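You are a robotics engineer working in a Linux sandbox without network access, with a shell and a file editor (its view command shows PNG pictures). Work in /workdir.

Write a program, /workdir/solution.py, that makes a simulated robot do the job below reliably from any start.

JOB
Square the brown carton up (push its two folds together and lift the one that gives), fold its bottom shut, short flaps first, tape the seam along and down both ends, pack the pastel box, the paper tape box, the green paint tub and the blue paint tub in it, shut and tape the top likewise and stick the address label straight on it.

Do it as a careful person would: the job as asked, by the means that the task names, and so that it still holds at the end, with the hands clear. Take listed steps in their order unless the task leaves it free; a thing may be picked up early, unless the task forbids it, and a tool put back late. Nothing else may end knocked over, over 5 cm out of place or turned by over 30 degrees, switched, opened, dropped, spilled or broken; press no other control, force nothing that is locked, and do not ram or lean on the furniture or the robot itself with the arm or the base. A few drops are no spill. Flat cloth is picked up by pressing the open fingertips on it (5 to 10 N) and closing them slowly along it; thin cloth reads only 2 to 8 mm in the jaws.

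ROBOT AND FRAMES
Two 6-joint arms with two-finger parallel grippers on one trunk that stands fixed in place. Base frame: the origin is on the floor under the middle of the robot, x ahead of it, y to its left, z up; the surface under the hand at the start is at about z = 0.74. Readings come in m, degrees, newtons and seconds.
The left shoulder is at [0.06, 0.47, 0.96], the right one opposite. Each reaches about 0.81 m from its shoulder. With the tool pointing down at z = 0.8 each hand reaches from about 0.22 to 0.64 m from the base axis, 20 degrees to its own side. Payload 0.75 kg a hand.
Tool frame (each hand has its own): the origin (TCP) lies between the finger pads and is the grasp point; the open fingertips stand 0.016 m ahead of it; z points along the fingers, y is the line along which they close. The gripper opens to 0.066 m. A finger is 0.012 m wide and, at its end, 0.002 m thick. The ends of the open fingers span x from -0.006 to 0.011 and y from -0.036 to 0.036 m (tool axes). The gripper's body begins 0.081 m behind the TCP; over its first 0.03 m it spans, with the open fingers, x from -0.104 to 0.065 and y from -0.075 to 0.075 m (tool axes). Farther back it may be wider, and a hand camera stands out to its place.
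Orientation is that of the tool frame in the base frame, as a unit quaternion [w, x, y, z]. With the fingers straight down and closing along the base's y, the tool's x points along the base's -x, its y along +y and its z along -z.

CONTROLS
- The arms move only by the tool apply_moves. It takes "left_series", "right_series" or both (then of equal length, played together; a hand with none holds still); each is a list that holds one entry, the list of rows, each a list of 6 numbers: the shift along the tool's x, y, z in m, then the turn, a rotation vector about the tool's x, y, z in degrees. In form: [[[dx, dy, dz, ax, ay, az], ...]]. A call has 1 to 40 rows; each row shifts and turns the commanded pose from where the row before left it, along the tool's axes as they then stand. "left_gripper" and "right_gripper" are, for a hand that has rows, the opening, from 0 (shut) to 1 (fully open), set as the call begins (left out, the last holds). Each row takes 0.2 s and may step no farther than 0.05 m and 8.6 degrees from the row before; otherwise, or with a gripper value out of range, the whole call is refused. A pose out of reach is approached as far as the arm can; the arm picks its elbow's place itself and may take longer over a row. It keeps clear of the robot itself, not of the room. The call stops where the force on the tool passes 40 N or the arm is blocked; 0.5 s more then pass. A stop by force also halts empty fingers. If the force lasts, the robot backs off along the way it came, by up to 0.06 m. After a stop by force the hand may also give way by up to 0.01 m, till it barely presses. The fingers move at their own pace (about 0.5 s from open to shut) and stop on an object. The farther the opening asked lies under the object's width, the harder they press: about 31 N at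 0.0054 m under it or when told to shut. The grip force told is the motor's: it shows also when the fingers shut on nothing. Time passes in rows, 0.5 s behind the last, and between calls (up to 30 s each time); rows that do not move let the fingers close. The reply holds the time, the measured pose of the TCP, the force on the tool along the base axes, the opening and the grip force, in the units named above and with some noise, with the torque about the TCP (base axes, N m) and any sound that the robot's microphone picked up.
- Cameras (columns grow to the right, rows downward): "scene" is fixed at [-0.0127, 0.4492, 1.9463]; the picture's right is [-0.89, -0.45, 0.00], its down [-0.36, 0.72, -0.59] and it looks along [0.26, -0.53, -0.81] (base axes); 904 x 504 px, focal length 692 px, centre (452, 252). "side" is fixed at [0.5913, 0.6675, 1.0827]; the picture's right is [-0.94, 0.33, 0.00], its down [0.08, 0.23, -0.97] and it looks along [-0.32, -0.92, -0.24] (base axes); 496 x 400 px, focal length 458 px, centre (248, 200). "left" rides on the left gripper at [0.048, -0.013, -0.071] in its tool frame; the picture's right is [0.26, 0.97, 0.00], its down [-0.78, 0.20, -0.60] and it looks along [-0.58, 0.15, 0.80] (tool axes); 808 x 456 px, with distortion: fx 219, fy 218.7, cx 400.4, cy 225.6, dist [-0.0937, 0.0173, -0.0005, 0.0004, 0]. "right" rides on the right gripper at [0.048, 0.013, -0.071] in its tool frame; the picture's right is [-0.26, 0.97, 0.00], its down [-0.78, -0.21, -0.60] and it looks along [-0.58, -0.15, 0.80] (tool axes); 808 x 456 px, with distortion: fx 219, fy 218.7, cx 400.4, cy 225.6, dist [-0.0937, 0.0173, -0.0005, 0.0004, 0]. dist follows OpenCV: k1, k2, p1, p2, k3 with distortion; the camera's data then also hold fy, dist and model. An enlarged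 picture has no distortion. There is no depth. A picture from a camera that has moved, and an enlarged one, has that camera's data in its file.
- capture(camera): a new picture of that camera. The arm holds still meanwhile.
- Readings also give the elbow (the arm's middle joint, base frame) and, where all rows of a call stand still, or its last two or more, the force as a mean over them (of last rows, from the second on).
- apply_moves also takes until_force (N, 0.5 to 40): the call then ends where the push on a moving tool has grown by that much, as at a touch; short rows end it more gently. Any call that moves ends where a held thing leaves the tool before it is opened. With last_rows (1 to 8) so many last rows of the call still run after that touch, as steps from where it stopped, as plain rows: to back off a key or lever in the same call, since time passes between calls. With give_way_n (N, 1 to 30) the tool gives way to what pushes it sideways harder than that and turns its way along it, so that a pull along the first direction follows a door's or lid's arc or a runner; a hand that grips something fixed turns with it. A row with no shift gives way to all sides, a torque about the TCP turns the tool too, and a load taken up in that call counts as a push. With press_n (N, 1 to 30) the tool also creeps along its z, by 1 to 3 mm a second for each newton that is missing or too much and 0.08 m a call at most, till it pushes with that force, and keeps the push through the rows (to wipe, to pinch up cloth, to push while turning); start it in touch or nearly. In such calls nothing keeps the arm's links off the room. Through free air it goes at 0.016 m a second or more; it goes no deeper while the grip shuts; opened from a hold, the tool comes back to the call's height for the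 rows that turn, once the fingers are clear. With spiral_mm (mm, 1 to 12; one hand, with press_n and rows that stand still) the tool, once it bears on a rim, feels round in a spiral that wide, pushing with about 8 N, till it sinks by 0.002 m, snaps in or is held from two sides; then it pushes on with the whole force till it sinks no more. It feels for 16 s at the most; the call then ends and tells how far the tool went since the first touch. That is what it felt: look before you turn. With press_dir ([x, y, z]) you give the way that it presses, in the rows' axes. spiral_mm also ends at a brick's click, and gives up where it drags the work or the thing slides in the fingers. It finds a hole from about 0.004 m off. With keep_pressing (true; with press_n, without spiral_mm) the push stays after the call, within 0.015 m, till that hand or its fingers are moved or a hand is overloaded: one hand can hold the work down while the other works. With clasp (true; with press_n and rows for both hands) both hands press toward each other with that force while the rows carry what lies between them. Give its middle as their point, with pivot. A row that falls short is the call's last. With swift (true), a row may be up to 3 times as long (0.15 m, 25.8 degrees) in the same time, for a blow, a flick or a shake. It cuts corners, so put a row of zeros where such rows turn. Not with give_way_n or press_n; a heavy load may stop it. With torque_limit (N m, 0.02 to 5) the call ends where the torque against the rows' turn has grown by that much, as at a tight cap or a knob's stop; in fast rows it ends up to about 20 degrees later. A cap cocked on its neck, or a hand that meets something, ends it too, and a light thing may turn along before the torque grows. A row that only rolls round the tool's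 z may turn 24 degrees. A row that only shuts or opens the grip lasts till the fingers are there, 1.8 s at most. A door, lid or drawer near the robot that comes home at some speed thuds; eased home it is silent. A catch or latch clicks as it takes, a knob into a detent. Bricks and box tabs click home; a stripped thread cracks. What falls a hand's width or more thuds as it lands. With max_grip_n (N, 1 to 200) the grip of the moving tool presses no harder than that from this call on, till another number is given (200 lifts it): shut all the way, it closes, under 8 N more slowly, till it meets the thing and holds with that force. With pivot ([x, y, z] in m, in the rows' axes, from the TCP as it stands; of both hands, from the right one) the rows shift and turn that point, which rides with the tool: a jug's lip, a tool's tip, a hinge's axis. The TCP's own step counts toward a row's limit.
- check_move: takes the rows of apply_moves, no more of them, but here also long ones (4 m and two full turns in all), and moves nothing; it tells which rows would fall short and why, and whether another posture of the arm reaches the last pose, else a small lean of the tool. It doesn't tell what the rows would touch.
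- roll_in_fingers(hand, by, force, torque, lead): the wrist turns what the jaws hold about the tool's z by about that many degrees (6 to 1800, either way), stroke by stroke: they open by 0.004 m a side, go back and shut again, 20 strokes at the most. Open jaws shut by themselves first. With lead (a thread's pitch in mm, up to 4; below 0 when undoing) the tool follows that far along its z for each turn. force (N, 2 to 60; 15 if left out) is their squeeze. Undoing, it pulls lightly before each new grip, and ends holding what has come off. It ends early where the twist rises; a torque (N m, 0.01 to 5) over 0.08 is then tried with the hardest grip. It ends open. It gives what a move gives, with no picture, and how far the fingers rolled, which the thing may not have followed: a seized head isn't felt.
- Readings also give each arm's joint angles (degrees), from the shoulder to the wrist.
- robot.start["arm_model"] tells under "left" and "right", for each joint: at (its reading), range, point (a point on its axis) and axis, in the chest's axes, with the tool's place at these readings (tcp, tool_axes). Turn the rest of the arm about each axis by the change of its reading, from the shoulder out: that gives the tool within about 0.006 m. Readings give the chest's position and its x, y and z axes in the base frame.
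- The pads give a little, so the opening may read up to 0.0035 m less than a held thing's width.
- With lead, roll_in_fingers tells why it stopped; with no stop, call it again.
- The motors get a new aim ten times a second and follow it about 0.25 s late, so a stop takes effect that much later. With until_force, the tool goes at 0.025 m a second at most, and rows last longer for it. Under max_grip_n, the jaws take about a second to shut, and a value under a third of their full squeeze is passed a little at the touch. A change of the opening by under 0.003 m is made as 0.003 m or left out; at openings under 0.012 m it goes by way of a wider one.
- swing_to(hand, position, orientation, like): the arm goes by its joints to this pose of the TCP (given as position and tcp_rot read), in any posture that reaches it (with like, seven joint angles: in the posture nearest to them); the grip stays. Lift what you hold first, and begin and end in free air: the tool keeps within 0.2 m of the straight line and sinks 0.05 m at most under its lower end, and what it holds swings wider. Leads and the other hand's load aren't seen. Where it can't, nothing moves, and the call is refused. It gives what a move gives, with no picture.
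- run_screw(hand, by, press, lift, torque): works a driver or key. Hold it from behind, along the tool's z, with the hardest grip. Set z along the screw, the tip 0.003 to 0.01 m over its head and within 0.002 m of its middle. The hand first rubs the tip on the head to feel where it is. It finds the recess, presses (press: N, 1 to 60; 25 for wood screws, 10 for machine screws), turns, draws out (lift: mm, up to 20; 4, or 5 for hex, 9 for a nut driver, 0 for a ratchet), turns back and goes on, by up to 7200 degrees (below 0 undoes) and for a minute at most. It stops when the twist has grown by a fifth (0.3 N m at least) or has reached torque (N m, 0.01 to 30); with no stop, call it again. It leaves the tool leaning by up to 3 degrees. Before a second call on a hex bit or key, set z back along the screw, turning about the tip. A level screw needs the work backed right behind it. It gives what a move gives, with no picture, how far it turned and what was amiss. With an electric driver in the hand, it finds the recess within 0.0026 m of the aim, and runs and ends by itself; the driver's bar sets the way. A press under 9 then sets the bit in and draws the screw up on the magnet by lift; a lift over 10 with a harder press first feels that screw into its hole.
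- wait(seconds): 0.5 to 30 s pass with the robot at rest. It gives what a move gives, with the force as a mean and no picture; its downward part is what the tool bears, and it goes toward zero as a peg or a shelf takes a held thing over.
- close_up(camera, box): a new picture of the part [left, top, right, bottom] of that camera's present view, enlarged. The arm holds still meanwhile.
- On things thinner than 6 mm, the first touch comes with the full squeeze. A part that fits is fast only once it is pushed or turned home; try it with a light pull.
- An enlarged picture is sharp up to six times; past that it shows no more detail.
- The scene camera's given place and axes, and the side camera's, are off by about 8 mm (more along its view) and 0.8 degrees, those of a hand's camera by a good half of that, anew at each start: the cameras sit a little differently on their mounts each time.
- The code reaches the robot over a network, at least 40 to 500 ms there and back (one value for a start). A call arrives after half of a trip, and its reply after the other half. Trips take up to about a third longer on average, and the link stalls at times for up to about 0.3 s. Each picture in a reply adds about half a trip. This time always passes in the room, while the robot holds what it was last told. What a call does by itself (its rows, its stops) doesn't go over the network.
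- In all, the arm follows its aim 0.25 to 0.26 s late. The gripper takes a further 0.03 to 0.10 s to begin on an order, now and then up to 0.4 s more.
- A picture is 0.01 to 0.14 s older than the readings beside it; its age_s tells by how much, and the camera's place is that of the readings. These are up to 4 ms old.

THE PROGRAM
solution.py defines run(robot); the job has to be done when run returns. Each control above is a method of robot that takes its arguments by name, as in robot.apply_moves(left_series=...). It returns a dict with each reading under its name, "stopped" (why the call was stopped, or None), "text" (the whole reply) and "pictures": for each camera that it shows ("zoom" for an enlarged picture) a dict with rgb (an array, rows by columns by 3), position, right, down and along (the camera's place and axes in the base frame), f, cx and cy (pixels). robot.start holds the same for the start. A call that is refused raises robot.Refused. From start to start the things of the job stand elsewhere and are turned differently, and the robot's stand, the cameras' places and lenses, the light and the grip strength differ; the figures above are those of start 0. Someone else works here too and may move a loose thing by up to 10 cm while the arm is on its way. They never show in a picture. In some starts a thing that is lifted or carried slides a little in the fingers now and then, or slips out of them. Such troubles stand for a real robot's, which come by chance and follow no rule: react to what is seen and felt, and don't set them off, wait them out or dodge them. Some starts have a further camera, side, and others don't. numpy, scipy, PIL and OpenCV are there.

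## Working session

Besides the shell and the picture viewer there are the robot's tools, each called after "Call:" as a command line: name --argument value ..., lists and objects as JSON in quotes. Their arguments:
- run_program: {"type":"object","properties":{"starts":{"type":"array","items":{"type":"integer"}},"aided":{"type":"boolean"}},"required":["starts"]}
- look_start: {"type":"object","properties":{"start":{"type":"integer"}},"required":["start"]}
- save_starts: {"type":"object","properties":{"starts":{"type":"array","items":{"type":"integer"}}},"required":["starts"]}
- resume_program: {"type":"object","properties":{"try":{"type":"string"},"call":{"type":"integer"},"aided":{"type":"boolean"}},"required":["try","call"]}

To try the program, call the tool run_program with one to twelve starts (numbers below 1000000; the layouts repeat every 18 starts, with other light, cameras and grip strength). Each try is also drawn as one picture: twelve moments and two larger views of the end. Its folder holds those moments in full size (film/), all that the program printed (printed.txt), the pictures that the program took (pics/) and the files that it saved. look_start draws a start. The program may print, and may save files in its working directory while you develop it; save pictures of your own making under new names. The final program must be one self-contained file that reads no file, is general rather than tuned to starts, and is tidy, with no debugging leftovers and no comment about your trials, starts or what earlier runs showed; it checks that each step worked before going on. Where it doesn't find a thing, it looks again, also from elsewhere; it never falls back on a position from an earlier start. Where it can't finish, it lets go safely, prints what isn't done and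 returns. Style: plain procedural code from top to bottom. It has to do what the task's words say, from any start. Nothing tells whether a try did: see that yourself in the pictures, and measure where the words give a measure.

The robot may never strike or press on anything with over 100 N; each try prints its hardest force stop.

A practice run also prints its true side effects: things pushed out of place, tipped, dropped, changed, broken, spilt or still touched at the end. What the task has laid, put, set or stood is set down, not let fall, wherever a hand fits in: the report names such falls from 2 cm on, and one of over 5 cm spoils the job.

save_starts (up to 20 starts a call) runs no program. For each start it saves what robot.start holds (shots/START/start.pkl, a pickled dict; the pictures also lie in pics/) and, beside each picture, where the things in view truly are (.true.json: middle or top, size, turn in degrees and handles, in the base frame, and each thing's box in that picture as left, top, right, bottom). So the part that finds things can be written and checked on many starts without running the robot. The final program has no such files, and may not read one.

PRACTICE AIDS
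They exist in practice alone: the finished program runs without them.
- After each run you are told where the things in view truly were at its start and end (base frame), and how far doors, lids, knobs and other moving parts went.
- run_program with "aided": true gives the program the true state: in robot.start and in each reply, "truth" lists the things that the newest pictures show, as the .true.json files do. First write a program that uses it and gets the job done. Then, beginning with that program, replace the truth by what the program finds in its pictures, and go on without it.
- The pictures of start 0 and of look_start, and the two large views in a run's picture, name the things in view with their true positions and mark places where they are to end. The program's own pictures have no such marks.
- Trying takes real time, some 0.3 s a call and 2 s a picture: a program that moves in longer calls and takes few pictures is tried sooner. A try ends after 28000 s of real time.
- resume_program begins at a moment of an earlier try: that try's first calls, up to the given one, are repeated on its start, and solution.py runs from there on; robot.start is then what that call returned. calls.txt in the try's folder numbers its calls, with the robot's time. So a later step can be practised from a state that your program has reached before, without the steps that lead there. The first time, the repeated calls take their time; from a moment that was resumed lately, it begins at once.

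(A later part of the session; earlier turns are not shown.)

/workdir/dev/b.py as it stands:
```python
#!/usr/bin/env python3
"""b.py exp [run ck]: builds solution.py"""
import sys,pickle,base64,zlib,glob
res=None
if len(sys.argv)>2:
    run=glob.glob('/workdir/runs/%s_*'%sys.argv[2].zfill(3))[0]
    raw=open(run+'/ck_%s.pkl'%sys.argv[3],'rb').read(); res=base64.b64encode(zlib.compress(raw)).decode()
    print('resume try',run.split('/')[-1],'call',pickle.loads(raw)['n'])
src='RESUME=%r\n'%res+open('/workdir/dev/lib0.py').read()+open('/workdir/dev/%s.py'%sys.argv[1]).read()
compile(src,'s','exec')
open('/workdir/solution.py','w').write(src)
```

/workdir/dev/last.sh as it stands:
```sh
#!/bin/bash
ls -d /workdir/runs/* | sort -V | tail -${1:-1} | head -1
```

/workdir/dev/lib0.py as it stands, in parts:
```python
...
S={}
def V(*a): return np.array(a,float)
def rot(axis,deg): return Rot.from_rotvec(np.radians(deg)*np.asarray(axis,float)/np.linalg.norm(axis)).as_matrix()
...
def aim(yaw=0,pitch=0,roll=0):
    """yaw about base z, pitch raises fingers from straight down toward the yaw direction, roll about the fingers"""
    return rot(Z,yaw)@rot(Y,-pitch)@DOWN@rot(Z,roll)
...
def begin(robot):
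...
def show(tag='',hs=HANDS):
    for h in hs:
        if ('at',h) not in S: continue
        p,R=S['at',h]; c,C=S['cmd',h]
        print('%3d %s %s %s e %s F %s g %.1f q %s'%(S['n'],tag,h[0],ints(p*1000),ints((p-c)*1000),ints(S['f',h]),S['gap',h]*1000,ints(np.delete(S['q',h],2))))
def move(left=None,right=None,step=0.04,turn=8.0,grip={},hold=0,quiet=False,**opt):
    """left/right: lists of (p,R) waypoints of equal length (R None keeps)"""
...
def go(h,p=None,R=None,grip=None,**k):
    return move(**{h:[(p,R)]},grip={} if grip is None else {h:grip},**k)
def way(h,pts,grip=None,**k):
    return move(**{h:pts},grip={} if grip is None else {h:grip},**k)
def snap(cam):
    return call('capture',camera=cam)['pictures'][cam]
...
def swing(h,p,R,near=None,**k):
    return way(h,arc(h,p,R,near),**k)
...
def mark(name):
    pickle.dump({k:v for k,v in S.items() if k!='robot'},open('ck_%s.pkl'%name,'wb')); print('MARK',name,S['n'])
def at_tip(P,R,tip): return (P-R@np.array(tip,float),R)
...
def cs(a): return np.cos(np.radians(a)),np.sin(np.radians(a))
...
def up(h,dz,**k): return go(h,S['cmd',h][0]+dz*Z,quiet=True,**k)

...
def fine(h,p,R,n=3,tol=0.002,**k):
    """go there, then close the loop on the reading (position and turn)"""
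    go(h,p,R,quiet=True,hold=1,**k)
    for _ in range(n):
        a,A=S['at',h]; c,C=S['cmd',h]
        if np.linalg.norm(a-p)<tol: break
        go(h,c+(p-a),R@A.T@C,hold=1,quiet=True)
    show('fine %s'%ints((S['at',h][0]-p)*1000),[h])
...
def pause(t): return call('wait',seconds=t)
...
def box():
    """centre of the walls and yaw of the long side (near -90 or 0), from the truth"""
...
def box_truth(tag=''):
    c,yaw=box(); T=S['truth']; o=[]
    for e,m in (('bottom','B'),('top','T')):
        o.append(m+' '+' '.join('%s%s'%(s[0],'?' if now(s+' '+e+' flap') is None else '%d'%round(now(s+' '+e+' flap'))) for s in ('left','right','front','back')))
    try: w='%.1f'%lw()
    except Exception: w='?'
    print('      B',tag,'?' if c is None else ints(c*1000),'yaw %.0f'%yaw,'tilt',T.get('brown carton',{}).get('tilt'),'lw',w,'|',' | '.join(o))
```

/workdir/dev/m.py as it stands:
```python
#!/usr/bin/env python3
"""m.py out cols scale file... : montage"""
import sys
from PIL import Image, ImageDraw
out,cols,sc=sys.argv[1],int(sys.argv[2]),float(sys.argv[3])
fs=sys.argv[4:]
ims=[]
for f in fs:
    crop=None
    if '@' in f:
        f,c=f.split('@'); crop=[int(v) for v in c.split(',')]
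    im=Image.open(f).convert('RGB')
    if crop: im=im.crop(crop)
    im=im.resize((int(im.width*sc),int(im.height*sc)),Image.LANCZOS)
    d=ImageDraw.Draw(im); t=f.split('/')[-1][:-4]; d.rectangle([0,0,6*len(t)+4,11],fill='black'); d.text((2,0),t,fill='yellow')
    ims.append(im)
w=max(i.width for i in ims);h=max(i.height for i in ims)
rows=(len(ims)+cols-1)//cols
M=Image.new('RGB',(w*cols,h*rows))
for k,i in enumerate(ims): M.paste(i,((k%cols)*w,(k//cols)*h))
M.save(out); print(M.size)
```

Call:
resume_program --try "036_start7" --call 121 --aided true

```text
start 7: the program ran to its end; ended at 331 s after 16 calls; force stops 4, the hardest at 40 N; side effects: kit carton back bottom is still touched; kit carton front bottom is still touched; kit paint blue is still touched; kit pastels is still touched; picture: runs/037_start7/film.png
truly, at the start (base frame, m): brown carton middle [0.351, -0.136, 0.742], turned -66.0 degrees; pastel box middle [0.305, 0.077, 0.75], turned -4.0 degrees; brown carton inside top [0.311, -0.154, 0.813], turned -66.0 degrees; paper tape box middle [0.4, 0.196, 0.755], turned -26.0 degrees; green paint tub middle [0.51, -0.047, 0.76], turned -75.0 degrees; blue paint tub middle [0.429, 0.042, 0.76], turned 22.0 degrees; address label middle [0.535, 0.093, 0.815], turned -66.0 degrees; brown carton back wall middle [0.407, -0.264, 0.751], turned to 178.0 degrees (shut 90.0, open 0.0); brown carton back top flap middle [0.486, -0.23, 0.751], turned to 0.0 degrees (shut 90.0, open 0.0); brown carton back bottom flap middle [0.328, -0.299, 0.751], turned to 0.0 degrees (shut 90.0, open 0.0); brown carton front top flap middle [0.431, -0.102, 0.742], turned to 0.0 degrees (shut 90.0, open 0.0); brown carton left wall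 middle [0.339, -0.108, 0.748], turned to 2.0 degrees (shut 90.0, open 0.0); brown carton front bottom flap middle [0.272, -0.17, 0.742], turned to 0.0 degrees (shut 90.0, open 0.0); brown carton left top flap middle [0.415, -0.076, 0.748], turned to 0.0 degrees (shut 90.0, open 0.0); blue tape gun middle [0.437, -0.494, 0.769], turned 4.0 degrees; brown carton left bottom flap middle [0.264, -0.141, 0.748], turned to 0.0 degrees (shut 90.0, open 0.0)
truly, at the end (base frame, m): brown carton middle [0.366, -0.189, 0.861], turned 16.0 degrees; pastel box middle [0.066, 0.208, 0.843], turned -91.0 degrees; brown carton inside top [0.346, -0.12, 0.906], turned 16.0 degrees; paper tape box middle [0.4, 0.196, 0.755], turned -26.0 degrees; green paint tub middle [0.51, -0.047, 0.76], turned -75.0 degrees; blue paint tub middle [0.068, 0.115, 0.853], turned -19.0 degrees; address label middle [0.535, 0.093, 0.815], turned -66.0 degrees; brown carton front bottom flap middle [0.364, -0.185, 0.948], turned to 6.6 degrees (shut 90.0, open 0.0); brown carton back bottom flap middle [0.327, -0.055, 0.948], turned to 6.8 degrees (shut 90.0, open 0.0); brown carton back wall middle [0.326, -0.051, 0.861], turned to 90.3 degrees (shut 90.0, open 0.0); brown carton right bottom flap middle [0.412, -0.101, 0.921], turned to 68.3 degrees (shut 90.0, open 0.0); brown carton left bottom flap middle [0.281, -0.139, 0.917], turned to 76.0 degrees (shut 90.0, open 0.0); brown carton right wall middle [0.444, -0.092, 0.861], turned to 89.7 degrees (shut 90.0, open 0.0); brown carton left wall middle [0.248, -0.148, 0.861], turned to 89.7 degrees (shut 90.0, open 0.0); brown carton front top flap middle [0.365, -0.189, 0.775], turned to 0.6 degrees (shut 90.0, open 0.0); brown carton back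 top flap middle [0.326, -0.051, 0.775], turned to 0.4 degrees (shut 90.0, open 0.0)
truly, parts that move: brown carton back wall turns from 90 (shut) to 0 (open) degrees: 178 at the start, 89.6 to 178 on the way, 90.3 at the end; brown carton back top flap turns from 90 (shut) to 0 (open) degrees: 0 at the start, 0 to 0.6 on the way, 0.4 at the end; brown carton back bottom flap turns from 90 (shut) to 0 (open) degrees: 0 at the start, 0 to 9.3 on the way, 6.8 at the end; brown carton front top flap turns from 90 (shut) to 0 (open) degrees: 0 at the start, -1.3 to 1.8 on the way, 0.6 at the end; brown carton left wall turns from 90 (shut) to 0 (open) degrees: 2 at the start, 2 to 90.4 on the way, 89.7 at the end; brown carton front bottom flap turns from 90 (shut) to 0 (open) degrees: 0 at the start, -0.5 to 8.6 on the way, 6.6 at the end; brown carton left top flap turns from 90 (shut) to 0 (open) degrees: 0 at the start, 0 to 0 on the way, 0 at the end; brown carton left bottom flap turns from 90 (shut) to 0 (open) degrees: 0 at the start, 0 to 76 on the way, 76 at the end
```

```bash
cd /workdir; d=$(dev/last.sh); cat $d/log.txt; python3 dev/m.py pics/t.png 3 1 $(ls $d/pics/*png | tail -2 | sed 's/$/@280,20,760,420/')
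```

```text
123  r 312,-266,1016 e 0,1,-5 F 12,1,1 g 0.0 q 9,-18,137,69,60,-107
124  l 336,56,1019 e -2,0,-2 F 1,0,6 g 0.0 q 38,12,101,68,56,-99
126 fine 0,0,-1 l 326,-3,980 e -2,5,-7 F -8,9,1 g 0.0 q 45,21,97,73,49,-102
129 fine 0,1,-1 r 325,-207,980 e -3,-2,-9 F -6,-3,-4 g 0.0 q 22,-9,137,82,47,-116
130  l 321,-27,973 e 1,6,-9 F -7,14,2 g 0.0 q 48,24,93,72,47,-99
130  r 328,-183,974 e -3,-5,-7 F -8,-10,1 g 0.0 q 27,-6,135,84,43,-115
      B fold 15 348,-106,861 yaw -3 tilt 90 lw 89.1 | B l76 r68 f7 b6 | T l? r? f-1 b1
131  l 330,-30,964 e 13,16,-10 F -9,36,4 g 0.0 q 48,25,92,71,46,-98
131  r 342,-182,967 e 8,-16,-8 F -9,-31,2 g 0.0 q 27,-4,134,87,40,-116
      B fold 30 347,-106,861 yaw 1 tilt 90 lw 89.8 | B l76 r68 f9 b8 | T l? r? f-1 b0
   >> stopped in row 2 (left hand): the force on the tool passed its limit at 40 N (the readings []
132 stop l 336,-28,960 e 21,27,-5 F 6,-2,-1 g 0.0 q 47,26,92,71,46,-99
132 stop r 347,-183,961 e 12,-28,-4 F 4,0,-4 g 0.0 q 27,-3,134,87,40,-117
      B fold 45 347,-106,861 yaw 1 tilt 90 lw 89.8 | B l76 r69 f8 b8 | T l? r? f-1 b0
   >> stopped in row 6 (left hand): the force on the tool passed its limit at 40 N (the readings []
134 stop l 340,-30,962 e 27,32,8 F 1,1,0 g 0.0 q 47,26,91,71,45,-99
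134 stop r 357,-184,958 e 20,-36,5 F 1,0,-2 g 0.0 q 27,-2,133,90,38,-119
      B fold 60 345,-108,861 yaw 6 tilt 90 lw 90.3 | B l76 r69 f7 b9 | T l? r? f0 b0
   >> stopped in row 6 (left hand): the force on the tool passed its limit at 40 N (the readings []
135 stop l 344,-31,955 e 31,35,13 F 1,1,-1 g 0.0 q 47,27,91,72,44,-101
135 stop r 366,-184,956 e 28,-40,14 F 0,-3,-1 g 0.0 q 26,0,133,94,37,-123
      B fold 75 347,-110,861 yaw 8 tilt 90 lw 90.4 | B l76 r69 f6 b9 | T l? r? f0 b0
   >> stopped in row 6 (right hand): the force on the tool passed its limit at 40 N (the reading []
136 stop l 341,-36,946 e 28,31,16 F 5,-2,0 g 0.0 q 48,28,91,74,44,-103
136 stop r 379,-189,946 e 41,-45,17 F 7,-2,-5 g 0.0 q 25,2,133,99,36,-128
      B fold 90 346,-120,861 yaw 16 tilt 90 lw 89.8 | B l76 r68 f7 b7 | T l? r? f1 b0
MARK b 137
(1440, 400)
```

View /workdir/pics/t.png

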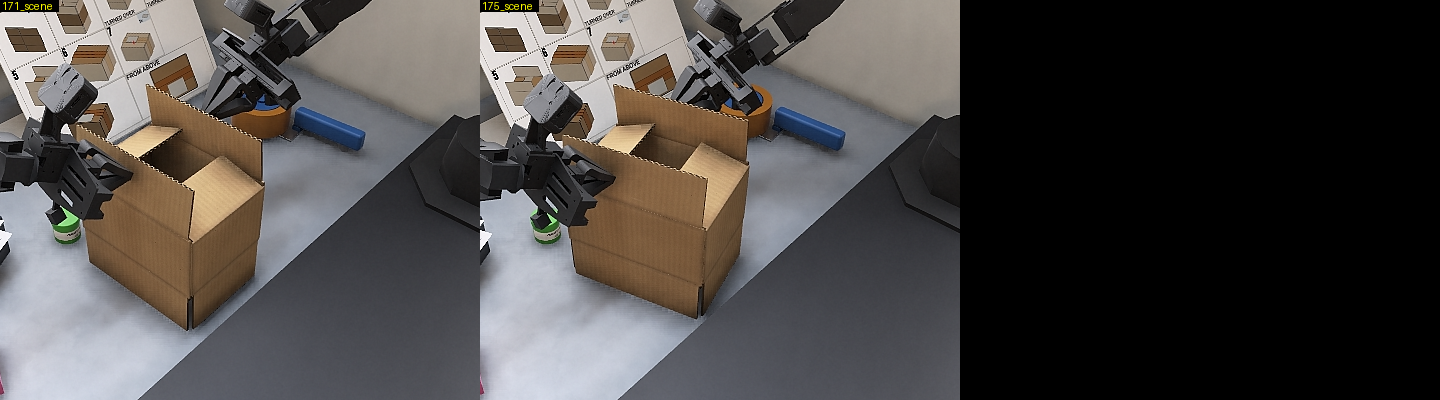

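```bash
cd /workdir
cat > dev/e21.py <<'E'
def run(robot):
    begin(robot); T=(0.002,0,0.015)
    c,yaw=box(); u=rot(Z,yaw)@X
    R={-1:aim(yaw,17,180),1:aim(yaw+180,17,180)}
    def tip(s,ph,r):
        co,si=cs(ph); return at_tip(c+0.047*Z+s*u*(0.098-r*si+0.004*co)+(r*co+0.004*si)*Z,R[s],(0.008,0,0.016) if ph<60 else (-0.004,0,0.016))
    move(left=(S['cmd','left'][0]+0.05*Z-0.02*u,None),right=(S['cmd','right'][0]+0.05*Z+0.02*u,None),quiet=True)
    move(left=(tip(-1,70,0.045)[0]+0.09*Z-0.03*u,R[-1]),right=(tip(1,70,0.045)[0]+0.09*Z+0.03*u,R[1]))
    fine('left',tip(-1,70,0.045)[0]+0.02*Z,R[-1]); fine('right',tip(1,70,0.045)[0]+0.02*Z,R[1])
    def both(L,**k): return move(left=[tip(-1,*a) for a in L],right=[tip(1,*a) for a in L],step=0.006,hold=1,**k)
    for a in ((90,0.04),(120,0.032),(135,0.03),(145,0.028),(155,0.027),(165,0.026)):
        both([a]); box_truth('fold %d'%a[0])
    snap('scene'); snap('left')
    for t in (0,10,20,30):
        if t: both([(90,0.04),(120,0.032),(145,0.028),(165,0.026)],quiet=True); pause(t); box_truth('held %d'%t)
        both([(145,0.028),(120,0.032),(90,0.04),(70,0.045)],quiet=True); box_truth('   rest')
    move(left=(S['cmd','left'][0]+0.12*Z-0.06*u,None),right=(S['cmd','right'][0]+0.12*Z+0.06*u,None),quiet=True)
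    pause(20); snap('scene'); box_truth('20s')
    mark('b')
E
python3 dev/b.py e21 35 b
```

```text
resume try 035_start7 call 110
```

Call:
resume_program --try "035_start7" --call 110 --aided true

```text
start 7: the program ran to its end; ended at 410 s after 28 calls; force stops 0; side effects: kit paint blue is still touched; kit pastels is still touched; picture: runs/038_start7/film.png
truly, at the start (base frame, m): brown carton middle [0.351, -0.136, 0.742], turned -66.0 degrees; pastel box middle [0.305, 0.077, 0.75], turned -4.0 degrees; brown carton inside top [0.311, -0.154, 0.813], turned -66.0 degrees; paper tape box middle [0.4, 0.196, 0.755], turned -26.0 degrees; green paint tub middle [0.51, -0.047, 0.76], turned -75.0 degrees; blue paint tub middle [0.429, 0.042, 0.76], turned 22.0 degrees; address label middle [0.535, 0.093, 0.815], turned -66.0 degrees; brown carton back wall middle [0.407, -0.264, 0.751], turned to 178.0 degrees (shut 90.0, open 0.0); brown carton back top flap middle [0.486, -0.23, 0.751], turned to 0.0 degrees (shut 90.0, open 0.0); brown carton back bottom flap middle [0.328, -0.299, 0.751], turned to 0.0 degrees (shut 90.0, open 0.0); brown carton front top flap middle [0.431, -0.102, 0.742], turned to 0.0 degrees (shut 90.0, open 0.0); brown carton left wall middle [0.339, -0.108, 0.748], turned to 2.0 degrees (shut 90.0, open 0.0); brown carton front bottom flap middle [0.272, -0.17, 0.742], turned to 0.0 degrees (shut 90.0, open 0.0); brown carton left top flap middle [0.415, -0.076, 0.748], turned to 0.0 degrees (shut 90.0, open 0.0); blue tape gun middle [0.437, -0.494, 0.769], turned 4.0 degrees; brown carton left bottom flap middle [0.264, -0.141, 0.748], turned to 0.0 degrees (shut 90.0, open 0.0)
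truly, at the end (base frame, m): brown carton middle [0.278, -0.117, 0.861], turned -88.0 degrees; pastel box middle [0.066, 0.208, 0.843], turned -91.0 degrees; brown carton inside top [0.35, -0.114, 0.906], turned -88.0 degrees; paper tape box middle [0.4, 0.196, 0.755], turned -26.0 degrees; green paint tub middle [0.51, -0.047, 0.76], turned -75.0 degrees; blue paint tub middle [0.068, 0.115, 0.853], turned -19.0 degrees; address label middle [0.535, 0.093, 0.815], turned -66.0 degrees; brown carton left bottom flap middle [0.346, -0.05, 0.917], turned to 76.6 degrees (shut 90.0, open 0.0); brown carton right bottom flap middle [0.354, -0.184, 0.913], turned to 81.7 degrees (shut 90.0, open 0.0); brown carton front bottom flap middle [0.279, -0.117, 0.948], turned to 0.5 degrees (shut 90.0, open 0.0); brown carton back bottom flap middle [0.422, -0.117, 0.948], turned to -0.5 degrees (shut 90.0, open 0.0); brown carton left wall middle [0.346, -0.015, 0.861], turned to 87.6 degrees (shut 90.0, open 0.0); brown carton right wall middle [0.354, -0.219, 0.861], turned to 87.6 degrees (shut 90.0, open 0.0); brown carton back wall middle [0.422, -0.117, 0.861], turned to 92.4 degrees (shut 90.0, open 0.0); brown carton left top flap middle [0.346, -0.015, 0.779], turned to 0.0 degrees (shut 90.0, open 0.0); brown carton right top flap middle [0.354, -0.219, 0.779], turned to 0.0 degrees (shut 90.0, open 0.0)
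truly, parts that move: brown carton back wall turns from 90 (shut) to 0 (open) degrees: 178 at the start, 92.2 to 178 on the way, 92.4 at the end; brown carton back top flap turns from 90 (shut) to 0 (open) degrees: 0 at the start, 0 to 0.1 on the way, 0.1 at the end; brown carton back bottom flap turns from 90 (shut) to 0 (open) degrees: 0 at the start, -0.5 to 2.6 on the way, -0.5 at the end; brown carton front top flap turns from 90 (shut) to 0 (open) degrees: 0 at the start, 0 to 1.8 on the way, 1.8 at the end; brown carton left wall turns from 90 (shut) to 0 (open) degrees: 2 at the start, 2 to 87.8 on the way, 87.6 at the end; brown carton front bottom flap turns from 90 (shut) to 0 (open) degrees: 0 at the start, -0.1 to 0.6 on the way, 0.5 at the end; brown carton left top flap turns from 90 (shut) to 0 (open) degrees: 0 at the start, 0 to 0 on the way, 0 at the end; brown carton left bottom flap turns from 90 (shut) to 0 (open) degrees: 0 at the start, 0 to 128.7 on the way, 76.6 at the end
```

```bash
cd /workdir; d=$(dev/last.sh); cat $d/log.txt; python3 dev/m.py pics/t.png 2 0.8 $(ls $d/pics/*png | tail -3)
```

```text
112  l 347,-31,1026 e 1,2,-8 F -12,21,-9 g 0.0 q 57,39,39,9,88,149
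112  r 347,-211,1028 e -2,-2,-6 F -11,-7,-7 g 0.0 q 35,-1,99,15,73,121
116 fine 0,0,-7 l 346,-64,957 e 0,2,-30 F 2,-4,-4 g 0.0 q 59,46,40,8,80,150
117 fine 1,-1,0 r 349,-180,964 e 1,-1,0 F 2,1,6 g 0.0 q 39,6,103,15,62,121
118  l 345,-61,916 e -1,1,-13 F 10,-18,9 g 0.0 q 59,46,48,9,73,148
118  r 349,-180,930 e 0,0,2 F 4,2,7 g 0.0 q 39,8,108,16,55,120
      B fold 90 347,-121,861 yaw -89 tilt 90 lw 87.4 | B l102 r82 f0 b0 | T l0 r0 f? b?
119  l 344,-56,909 e -2,-4,-3 F 11,-22,11 g 0.0 q 59,43,54,9,68,146
119  r 348,-187,916 e -1,4,4 F 2,4,10 g 0.0 q 38,8,110,18,52,117
      B fold 120 347,-121,861 yaw -89 tilt 90 lw 87.2 | B l114 r102 f0 b1 | T l0 r0 f? b?
120  l 344,-52,908 e -2,-6,2 F 12,-24,13 g 0.0 q 59,42,57,9,66,145
120  r 349,-188,914 e 0,8,8 F 4,11,17 g 0.0 q 38,8,111,18,51,114
      B fold 135 348,-121,861 yaw -89 tilt 90 lw 87.1 | B l117 r105 f0 b2 | T l0 r0 f? b?
121  l 342,-49,908 e -4,-7,5 F 10,-22,15 g 0.0 q 59,40,59,10,65,144
121  r 348,-194,909 e 0,7,5 F 4,8,11 g 0.0 q 37,8,112,19,51,115
      B fold 145 348,-121,861 yaw -89 tilt 90 lw 87.6 | B l121 r116 f0 b2 | T l0 r0 f? b?
122  l 341,-46,908 e -5,-9,7 F 8,-23,14 g 0.0 q 58,40,61,10,64,144
122  r 348,-195,909 e -1,9,7 F 9,15,16 g 0.0 q 36,8,113,19,50,115
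      B fold 155 347,-122,861 yaw -89 tilt 90 lw 87.7 | B l124 r116 f0 b2 | T l0 r0 f? b?
123  l 340,-42,908 e -5,-10,8 F 9,-22,14 g 0.0 q 58,39,63,10,63,144
123  r 348,-200,908 e 0,9,8 F 8,12,16 g 0.0 q 36,7,113,20,50,113
      B fold 165 347,-121,861 yaw -89 tilt 90 lw 87.8 | B l129 r121 f0 b2 | T l0 r0 f? b?
      B    rest 348,-121,861 yaw -89 tilt 90 lw 87.7 | B l77 r81 f0 b0 | T l0 r0 f? b?
      B held 10 347,-117,861 yaw -88 tilt 90 lw 87.7 | B l125 r129 f1 b2 | T l0 r0 f? b?
      B    rest 349,-118,861 yaw -88 tilt 90 lw 87.7 | B l77 r82 f1 b0 | T l0 r0 f? b?
      B held 20 348,-116,861 yaw -87 tilt 90 lw 87.5 | B l124 r136 f0 b2 | T l0 r0 f? b?
      B    rest 350,-117,861 yaw -88 tilt 90 lw 87.6 | B l77 r82 f0 b0 | T l0 r0 f? b?
      B held 30 349,-116,861 yaw -88 tilt 90 lw 87.8 | B l127 r134 f0 b2 | T l0 r0 f? b?
      B    rest 350,-117,861 yaw -88 tilt 90 lw 87.6 | B l77 r84 f0 b0 | T l0 r0 f? b?
      B 20s 350,-117,861 yaw -88 tilt 90 lw 87.6 | B l77 r82 f0 b0 | T l0 r0 f? b?
MARK b 138
(1446, 806)
```

View /workdir/pics/t.png

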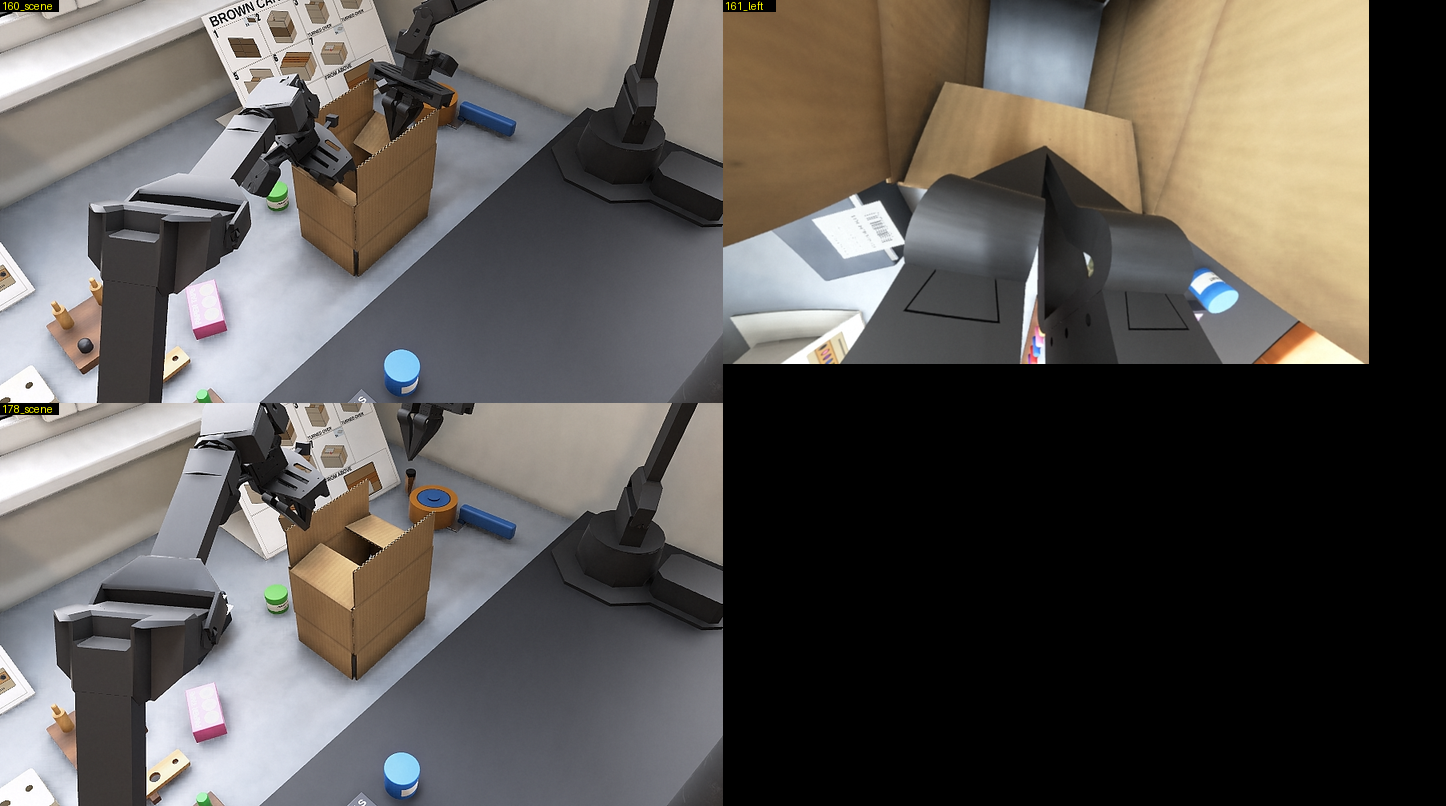

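```bash
cd /workdir
cat > dev/e21.py <<'E'
def run(robot):
    begin(robot); T=(0.002,0,0.015)
    c,yaw=box(); u=rot(Z,yaw)@X
    R={-1:aim(yaw,22,-90),1:aim(yaw+180,22,90)}
    def inner(s,du,dz,g):
        """inner fingertip du inside the hinge, dz above it"""
        return at_tip(c+(0.047+dz)*Z+s*u*(0.098-du),R[s],(0.002,-g/2*np.sign(R[s][:,1]@u*s),0.016))
    move(left=(S['cmd','left'][0]+0.05*Z-0.02*u,None),right=(S['cmd','right'][0]+0.05*Z+0.02*u,None),quiet=True,grip=dict(left=0.066,right=0.066))
    fine('left',*inner(-1,0.04,0.04,0.066)); fine('right',*inner(1,0.04,0.04,0.066))
    def both(L,g,**k): return move(left=[inner(-1,*a,g) for a in L],right=[inner(1,*a,g) for a in L],step=0.006,hold=1,grip=dict(left=g,right=g),**k)
    both([(0.04,0.0),(0.035,-0.025)],0.066); box_truth('down')
    for g in (0.05,0.04,0.03,0.024,0.019,0.015):
        both([(min(0.035,g*0.93-0.004),-0.025)],g); box_truth('gap %g'%g)
    snap('scene'); snap('right')
    pause(15); box_truth('held'); show()
    move(left=(None,None),right=(None,None),grip=dict(left=0.05,right=0.05),hold=3,quiet=True); box_truth('open')
    move(left=(S['cmd','left'][0]+0.06*Z,None),right=(S['cmd','right'][0]+0.06*Z,None),quiet=True,step=0.01); box_truth('up')
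    move(left=(S['cmd','left'][0]+0.08*Z-0.08*u,None),right=(S['cmd','right'][0]+0.08*Z+0.08*u,None),quiet=True)
    pause(20); snap('scene'); box_truth('20s')
    mark('b')
E
python3 dev/b.py e21 35 b
```

```text
resume try 035_start7 call 110
```

Call:
resume_program --try "035_start7" --call 110 --aided true

```text
start 7: the program ran to its end; ended at 347 s after 23 calls; force stops 0; side effects: kit paint blue is still touched; kit pastels is still touched; picture: runs/039_start7/film.png
truly, at the start (base frame, m): brown carton middle [0.351, -0.136, 0.742], turned -66.0 degrees; pastel box middle [0.305, 0.077, 0.75], turned -4.0 degrees; brown carton inside top [0.311, -0.154, 0.813], turned -66.0 degrees; paper tape box middle [0.4, 0.196, 0.755], turned -26.0 degrees; green paint tub middle [0.51, -0.047, 0.76], turned -75.0 degrees; blue paint tub middle [0.429, 0.042, 0.76], turned 22.0 degrees; address label middle [0.535, 0.093, 0.815], turned -66.0 degrees; brown carton back wall middle [0.407, -0.264, 0.751], turned to 178.0 degrees (shut 90.0, open 0.0); brown carton back top flap middle [0.486, -0.23, 0.751], turned to 0.0 degrees (shut 90.0, open 0.0); brown carton back bottom flap middle [0.328, -0.299, 0.751], turned to 0.0 degrees (shut 90.0, open 0.0); brown carton front top flap middle [0.431, -0.102, 0.742], turned to 0.0 degrees (shut 90.0, open 0.0); brown carton left wall middle [0.339, -0.108, 0.748], turned to 2.0 degrees (shut 90.0, open 0.0); brown carton front bottom flap middle [0.272, -0.17, 0.742], turned to 0.0 degrees (shut 90.0, open 0.0); brown carton left top flap middle [0.415, -0.076, 0.748], turned to 0.0 degrees (shut 90.0, open 0.0); blue tape gun middle [0.437, -0.494, 0.769], turned 4.0 degrees;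 brown carton left bottom flap middle [0.264, -0.141, 0.748], turned to 0.0 degrees (shut 90.0, open 0.0)
truly, at the end (base frame, m): brown carton middle [0.274, -0.113, 0.861], turned -88.0 degrees; pastel box middle [0.066, 0.208, 0.843], turned -91.0 degrees; brown carton inside top [0.346, -0.11, 0.906], turned -88.0 degrees; paper tape box middle [0.4, 0.196, 0.755], turned -26.0 degrees; green paint tub middle [0.51, -0.047, 0.76], turned -75.0 degrees; blue paint tub middle [0.068, 0.115, 0.853], turned -19.0 degrees; address label middle [0.535, 0.093, 0.815], turned -66.0 degrees; brown carton left bottom flap middle [0.342, -0.046, 0.901], turned to 101.3 degrees (shut 90.0, open 0.0); brown carton right bottom flap middle [0.349, -0.179, 0.903], turned to 99.2 degrees (shut 90.0, open 0.0); brown carton left wall middle [0.342, -0.011, 0.861], turned to 87.8 degrees (shut 90.0, open 0.0); brown carton right wall middle [0.35, -0.214, 0.861], turned to 87.8 degrees (shut 90.0, open 0.0); brown carton back bottom flap middle [0.418, -0.112, 0.948], turned to 0.1 degrees (shut 90.0, open 0.0); brown carton front bottom flap middle [0.274, -0.113, 0.948], turned to -0.1 degrees (shut 90.0, open 0.0); brown carton back wall middle [0.418, -0.112, 0.861], turned to 92.2 degrees (shut 90.0, open 0.0); brown carton left top flap middle [0.342, -0.011, 0.779], turned to 0.0 degrees (shut 90.0, open 0.0); brown carton right top flap middle [0.349, -0.214, 0.779], turned to 0.0 degrees (shut 90.0, open 0.0)
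truly, parts that move: brown carton back wall turns from 90 (shut) to 0 (open) degrees: 178 at the start, 91.7 to 178 on the way, 92.2 at the end; brown carton back top flap turns from 90 (shut) to 0 (open) degrees: 0 at the start, 0 to 0.1 on the way, 0.1 at the end; brown carton back bottom flap turns from 90 (shut) to 0 (open) degrees: 0 at the start, 0 to 0.1 on the way, 0.1 at the end; brown carton front top flap turns from 90 (shut) to 0 (open) degrees: 0 at the start, 0 to 0 on the way, 0 at the end; brown carton left wall turns from 90 (shut) to 0 (open) degrees: 2 at the start, 2 to 88.3 on the way, 87.8 at the end; brown carton front bottom flap turns from 90 (shut) to 0 (open) degrees: 0 at the start, -0.1 to 0 on the way, -0.1 at the end; brown carton left top flap turns from 90 (shut) to 0 (open) degrees: 0 at the start, 0 to 0 on the way, 0 at the end; brown carton left bottom flap turns from 90 (shut) to 0 (open) degrees: 0 at the start, 0 to 166.2 on the way, 101.3 at the end
```

```bash
cd /workdir; d=$(dev/last.sh); cat $d/log.txt; python3 dev/m.py pics/t.png 2 0.7 $(ls $d/pics/*png | tail -3)
```

```text
114 fine 0,-1,1 l 348,-28,951 e 1,4,-13 F -8,13,-4 g 66.1 q 56,33,65,13,64,53
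118 fine -1,0,-2 r 350,-216,948 e -3,-3,-9 F -6,-4,-3 g 66.1 q 32,2,112,23,57,20
119  l 346,-23,887 e -1,-1,1 F 1,-3,8 g 66.1 q 56,35,74,15,53,50
119  r 351,-219,887 e 0,2,1 F 3,2,9 g 66.1 q 31,8,118,27,46,12
      B down 347,-121,861 yaw -89 tilt 90 lw 87.3 | B l124 r119 f0 b0 | T l0 r0 f? b?
120  l 346,-27,885 e -1,2,-4 F -9,14,2 g 50.2 q 56,36,72,15,54,50
120  r 349,-215,886 e -2,-2,-2 F -9,-7,2 g 50.2 q 32,8,118,27,46,13
      B gap 0.05 348,-120,861 yaw -89 tilt 90 lw 87.8 | B l131 r127 f0 b0 | T l0 r0 f? b?
121  l 345,-30,886 e -2,2,-4 F -10,13,2 g 40.3 q 56,37,72,15,54,50
121  r 348,-212,887 e -3,-2,-4 F -8,-6,0 g 40.3 q 32,8,118,27,46,14
      B gap 0.04 346,-119,861 yaw -88 tilt 90 lw 88.2 | B l132 r130 f0 b0 | T l0 r0 f? b?
   >> stopped in row 2 (right hand): the held thing left the tool; the commanded pose is now the []
122 stop l 344,-27,883 e -3,0,-9 F -4,3,0 g 28.5 q 56,37,72,15,54,51
122 stop r 348,-214,887 e -3,1,-5 F 0,0,0 g 29.6 q 32,8,118,27,46,14
      B gap 0.03 346,-118,861 yaw -88 tilt 90 lw 88.3 | B l145 r141 f0 b0 | T l0 r0 f? b?
   >> stopped in row 3 (left hand): the held thing left the tool; the commanded pose is now the  []
123 stop l 346,-25,883 e -2,-1,-10 F -1,2,0 g 24.7 q 56,37,72,15,54,50
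123 stop r 348,-216,887 e -3,1,-6 F -1,-1,1 g 24.7 q 32,8,118,27,47,13
      B gap 0.024 347,-118,861 yaw -88 tilt 90 lw 87.9 | B l151 r147 f0 b0 | T l0 r0 f? b?
   >> stopped in row 3 (left hand): the held thing left the tool; the commanded pose is now the  []
124 stop l 345,-23,882 e -2,-1,-12 F -3,4,0 g 17.9 q 56,36,73,15,54,50
124 stop r 350,-218,886 e -1,2,-8 F 0,1,0 g 20.1 q 31,8,118,26,47,13
      B gap 0.019 347,-118,862 yaw -88 tilt 90 lw 87.8 | B l160 r154 f0 b0 | T l0 r0 f? b?
   >> stopped in row 2 (left hand): the held thing left the tool; the commanded pose is now the  []
125 stop l 346,-21,881 e -2,-1,-14 F -6,8,-2 g 14.1 q 56,36,73,15,54,51
125 stop r 350,-220,886 e -1,2,-9 F -1,0,1 g 14.8 q 31,8,118,26,47,13
      B gap 0.015 348,-118,862 yaw -87 tilt 90 lw 87.8 | B l166 r164 f0 b0 | T l0 r0 f? b?
      B held 348,-118,862 yaw -88 tilt 90 lw 87.8 | B l166 r164 f0 b0 | T l0 r0 f? b?
128  l 346,-22,881 e 1,0,0 F -3,5,-2 g 14.1 q 56,36,73,14,55,51
128  r 350,-220,886 e 0,0,0 F 0,0,1 g 14.8 q 31,8,118,26,47,13
      B open 348,-116,861 yaw -88 tilt 90 lw 87.7 | B l136 r135 f0 b0 | T l0 r0 f? b?
      B up 346,-112,861 yaw -88 tilt 90 lw 87.8 | B l101 r99 f0 b0 | T l0 r0 f? b?
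      B 20s 346,-112,861 yaw -88 tilt 90 lw 87.8 | B l101 r99 f0 b0 | T l0 r0 f? b?
MARK b 133
(1264, 704)
```

View /workdir/pics/t.png

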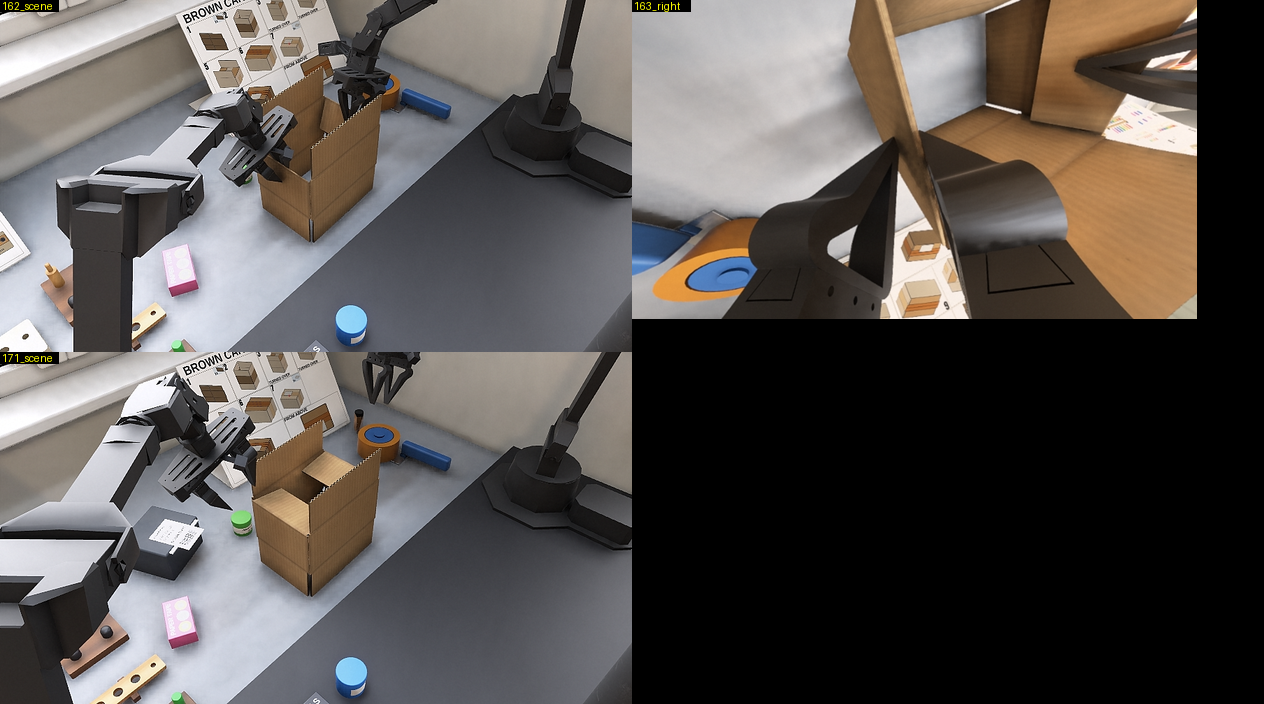

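```bash
cd /workdir
cat > dev/e22.py <<'E'
def run(robot):
    begin(robot); T=(0.002,0,0.015)
    c,yaw=box(); u=rot(Z,yaw)@X; v=np.cross(Z,u)
    go('left',S['cmd','left'][0]+V(0,0.08,0.03),quiet=True)
    def pinch(c,yaw,dz=0):
        u=rot(Z,yaw)@X; v=np.cross(Z,u); return (c-0.071*v+(0.09+dz)*Z,aim(yaw,0,180))
    swing('right',*pinch(c,yaw,0.1),grip=0.04,quiet=True); fine('right',*pinch(c,yaw,0.05)); go('right',*pinch(c,yaw),step=0.015,hold=1)
    go('right',grip=0,hold=4); box_truth('pinched')
    c1=V(0.36,-0.11,0.861); y1=-12
    o=S['cmd','right'][0]-pinch(c,yaw)[0]
    way('right',[(pinch(c+(c1-c)*k,yaw+(y1-yaw)*k)[0]+o,pinch(c,yaw+(y1-yaw)*k)[1]) for k in np.linspace(0,1,20)[1:]],hold=1); box_truth('turned')
    go('right',grip=0.04,hold=2,quiet=True); up('right',0.08); snap('scene'); box_truth('free')
    mark('a')
    c,yaw=box(); u=rot(Z,yaw)@X; v=np.cross(Z,u)
    R={1:aim(yaw-90,60),-1:aim(yaw+90,60)}; du={1:-0.055,-1:-0.055}
    def tip(s,ph,r):
        co,si=cs(ph); return at_tip(c+du[s]*u+0.051*Z+s*v*(0.069-r*si+0.005*co)+(r*co+0.005*si)*Z,R[s],(0.005,0,0.016))
    go('right',S['cmd','right'][0]-0.1*v+0.03*Z,quiet=True,grip=0)
    swing('right',tip(-1,-15,0.06)[0]-0.06*v+0.04*Z,R[-1]); swing('left',tip(1,-15,0.06)[0]+0.06*v+0.04*Z,R[1],grip=0)
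    fine('left',*tip(1,-15,0.06),grip=0); fine('right',*tip(-1,-15,0.06),grip=0)
    def both(L,**k): return move(left=[tip(1,*a) for a in L],right=[tip(-1,*a) for a in L],step=0.008,hold=1,**k)
    rad=lambda a:0.06-0.015*min(max(a,0),90)/90
    for a in (15,30,45,60,75,90,95):
        both([(a,rad(a))]); box_truth('fold %d'%a)
    snap('scene')
    mark('b')
    pause(20); show(); box_truth('held')
    way('left',[tip(1,87,0.06),tip(1,88,0.08),tip(1,91,0.08)],step=0.005,hold=1); box_truth('slid')
    go('right',S['cmd','right'][0]+0.08*Z-0.08*v,step=0.01); box_truth('one hand'); snap('scene'); snap('left')
    mark('c')
E
python3 dev/b.py e22 39 b
```

```text
resume try 039_start7 call 133
```

Call:
resume_program --try "039_start7" --call 133 --aided true

```text
start 7: the program ran to its end; ended at 418 s after 31 calls; force stops 0; side effects: kit carton back bottom is still touched; kit carton front bottom is still touched; kit paint blue is still touched; kit pastels is still touched; picture: runs/040_start7/film.png
truly, at the start (base frame, m): brown carton middle [0.351, -0.136, 0.742], turned -66.0 degrees; pastel box middle [0.305, 0.077, 0.75], turned -4.0 degrees; brown carton inside top [0.311, -0.154, 0.813], turned -66.0 degrees; paper tape box middle [0.4, 0.196, 0.755], turned -26.0 degrees; green paint tub middle [0.51, -0.047, 0.76], turned -75.0 degrees; blue paint tub middle [0.429, 0.042, 0.76], turned 22.0 degrees; address label middle [0.535, 0.093, 0.815], turned -66.0 degrees; brown carton back wall middle [0.407, -0.264, 0.751], turned to 178.0 degrees (shut 90.0, open 0.0); brown carton back top flap middle [0.486, -0.23, 0.751], turned to 0.0 degrees (shut 90.0, open 0.0); brown carton back bottom flap middle [0.328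, -0.299, 0.751], turned to 0.0 degrees (shut 90.0, open 0.0); brown carton front top flap middle [0.431, -0.102, 0.742], turned to 0.0 degrees (shut 90.0, open 0.0); brown carton left wall middle [0.339, -0.108, 0.748], turned to 2.0 degrees (shut 90.0, open 0.0); brown carton front bottom flap middle [0.272, -0.17, 0.742], turned to 0.0 degrees (shut 90.0, open 0.0); brown carton left top flap middle [0.415, -0.076, 0.748], turned to 0.0 degrees (shut 90.0, open 0.0); blue tape gun middle [0.437, -0.494, 0.769], turned 4.0 degrees; brown carton left bottom flap middle [0.264, -0.141, 0.748], turned to 0.0 degrees (shut 90.0, open 0.0)
truly, at the end (base frame, m): brown carton middle [0.336, -0.178, 0.861], turned -14.0 degrees; pastel box middle [0.066, 0.208, 0.843], turned -91.0 degrees; brown carton inside top [0.353, -0.108, 0.906], turned -14.0 degrees; paper tape box middle [0.4, 0.196, 0.755], turned -26.0 degrees; green paint tub middle [0.51, -0.047, 0.76], turned -75.0 degrees; blue paint tub middle [0.068, 0.115, 0.853], turned -19.0 degrees; address label middle [0.535, 0.093, 0.815], turned -66.0 degrees; brown carton left bottom flap middle [0.291, -0.094, 0.901], turned to 101.1 degrees (shut 90.0, open 0.0); brown carton back bottom flap middle [0.369, -0.073, 0.924], turned to 70.8 degrees (shut 90.0, open 0.0); brown carton front bottom flap middle [0.344, -0.145, 0.924], turned to 70.5 degrees (shut 90.0, open 0.0); brown carton left wall middle [0.258, -0.084, 0.861], turned to 87.2 degrees (shut 90.0, open 0.0); brown carton back wall middle [0.377, -0.04, 0.861], turned to 92.8 degrees (shut 90.0, open 0.0); brown carton right bottom flap middle [0.421, -0.124, 0.902], turned to 99.2 degrees (shut 90.0, open 0.0); brown carton right wall middle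 [0.455, -0.134, 0.861], turned to 87.2 degrees (shut 90.0, open 0.0); brown carton left top flap middle [0.258, -0.084, 0.779], turned to 0.0 degrees (shut 90.0, open 0.0); brown carton back top flap middle [0.377, -0.04, 0.775], turned to 0.6 degrees (shut 90.0, open 0.0)
truly, parts that move: brown carton back wall turns from 90 (shut) to 0 (open) degrees: 178 at the start, 91.7 to 178 on the way, 92.8 at the end; brown carton back top flap turns from 90 (shut) to 0 (open) degrees: 0 at the start, 0 to 0.9 on the way, 0.6 at the end; brown carton back bottom flap turns from 90 (shut) to 0 (open) degrees: 0 at the start, 0 to 71.3 on the way, 70.8 at the end; brown carton front top flap turns from 90 (shut) to 0 (open) degrees: 0 at the start, -1.2 to 3.3 on the way, 3.3 at the end; brown carton left wall turns from 90 (shut) to 0 (open) degrees: 2 at the start, 2 to 88.3 on the way, 87.2 at the end; brown carton front bottom flap turns from 90 (shut) to 0 (open) degrees: 0 at the start, -1.3 to 81.1 on the way, 70.5 at the end; brown carton left top flap turns from 90 (shut) to 0 (open) degrees: 0 at the start, 0 to 0 on the way, 0 at the end; brown carton left bottom flap turns from 90 (shut) to 0 (open) degrees: 0 at the start, 0 to 166.2 on the way, 101.1 at the end
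```

```bash
cd /workdir; d=$(dev/last.sh); cat $d/log.txt; python3 dev/m.py pics/t.png 2 0.7 $(ls $d/pics/*png | tail -3)
```

```text
137 fine 0,0,-1 r 275,-115,1000 e 2,1,5 F 1,2,5 g 39.9 q 59,11,87,0,82,-34
138  r 278,-114,956 e 3,1,5 F 4,3,6 g 39.9 q 59,13,93,-1,73,-33
139  r 278,-114,955 e 3,1,4 F 3,3,8 g 2.3 q 59,13,93,-1,73,-33
      B pinched 347,-112,861 yaw -87 tilt 90 lw 87.4 | B l101 r99 f0 b0 | T l0 r? f1 b?
140  r 342,-178,954 e -3,2,4 F -12,-9,0 g 2.3 q 46,11,96,0,72,-121
      B turned 357,-106,862 yaw -12 tilt 90 lw 87.2 | B l101 r99 f-1 b0 | T l0 r? f0 b?
      B free 357,-106,861 yaw -12 tilt 90 lw 87.2 | B l101 r99 f-1 b0 | T l? r0 f0 b?
MARK a 143
145  r 270,-252,1021 e 0,1,0 F 10,4,3 g 0.0 q 16,-28,144,70,55,-103
146  l 333,61,1030 e -2,-1,10 F 0,-1,5 g 0.0 q 38,10,103,69,57,-100
149 fine 1,-1,-1 l 324,2,980 e 2,-2,6 F 4,-2,2 g 0.0 q 45,20,98,74,49,-103
151 fine -1,1,0 r 281,-193,981 e -3,-2,0 F -7,-7,-1 g 0.0 q 30,-15,143,86,40,-115
152  l 319,-24,987 e 2,3,6 F -3,8,3 g 0.0 q 48,22,94,73,47,-100
152  r 288,-168,981 e -1,-3,0 F -8,-10,-1 g 0.0 q 35,-12,140,89,36,-115
      B fold 15 357,-104,862 yaw -14 tilt 90 lw 87.2 | B l101 r99 f8 b8 | T l? r? f0 b1
153  l 316,-35,983 e 2,4,8 F -7,14,4 g 0.0 q 49,23,93,73,46,-100
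153  r 291,-155,975 e 0,-4,1 F -9,-14,2 g 0.0 q 37,-9,138,92,35,-117
      B fold 30 358,-104,861 yaw -14 tilt 90 lw 87.2 | B l101 r99 f18 b19 | T l0 r? f0 b?
154  l 316,-46,976 e 4,4,11 F -6,14,4 g 0.0 q 50,25,91,74,45,-100
154  r 294,-145,969 e 1,-4,4 F -8,-14,4 g 0.0 q 38,-7,138,97,34,-121
      B fold 45 358,-103,861 yaw -14 tilt 90 lw 87.2 | B l101 r99 f30 b29 | T l0 r? f0 b?
155  l 313,-55,969 e 2,1,15 F -5,12,6 g 0.0 q 51,27,90,75,44,-101
155  r 295,-136,962 e 1,-2,9 F -6,-10,7 g 0.0 q 39,-4,137,102,34,-126
      B fold 60 358,-103,861 yaw -14 tilt 90 lw 87.2 | B l101 r99 f42 b40 | T l0 r? f0 b?
156  l 311,-61,959 e 1,0,17 F -6,11,7 g 0.0 q 52,28,90,77,43,-102
156  r 297,-130,950 e 1,0,9 F -6,-6,7 g 0.0 q 40,-2,137,106,34,-131
      B fold 75 358,-104,861 yaw -14 tilt 90 lw 87.2 | B l101 r99 f59 b50 | T l0 r? f0 b?
157  l 310,-64,951 e 1,-4,22 F 0,-1,9 g 0.0 q 52,29,90,79,43,-105
157  r 297,-126,942 e 2,4,12 F 0,1,10 g 0.0 q 41,1,137,110,34,-135
      B fold 90 358,-104,861 yaw -14 tilt 90 lw 87.2 | B l101 r99 f71 b58 | T l0 r? f0 b?
158  l 311,-65,947 e 1,-4,22 F 1,0,9 g 0.0 q 52,30,90,79,43,-106
158  r 298,-126,938 e 3,4,13 F 2,1,10 g 0.0 q 41,1,137,111,35,-137
      B fold 95 358,-103,861 yaw -14 tilt 90 lw 87.2 | B l101 r99 f75 b62 | T l0 r? f0 b?
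MARK b 159
160  l 310,-64,942 e 1,-3,17 F 0,1,8 g 0.0 q 52,30,90,79,43,-106
160  r 298,-128,934 e 2,2,9 F -1,0,8 g 0.0 q 40,2,138,111,35,-137
      B held 358,-102,861 yaw -14 tilt 90 lw 87.2 | B l101 r99 f79 b66 | T l0 r? f-1 b?
161  l 305,-95,940 e 2,0,12 F -7,12,5 g 0.0 q 55,34,84,76,41,-100
      B slid 357,-108,861 yaw -14 tilt 90 lw 87.2 | B l101 r99 f81 b71 | T l0 r? f3 b?
162  r 282,-207,1003 e 3,2,-2 F 8,8,-2 g 0.0 q 27,-20,142,78,44,-106
      B one hand 357,-109,861 yaw -14 tilt 90 lw 87.2 | B l101 r99 f71 b71 | T l0 r? f? b1
MARK c 164
(1264, 704)
```

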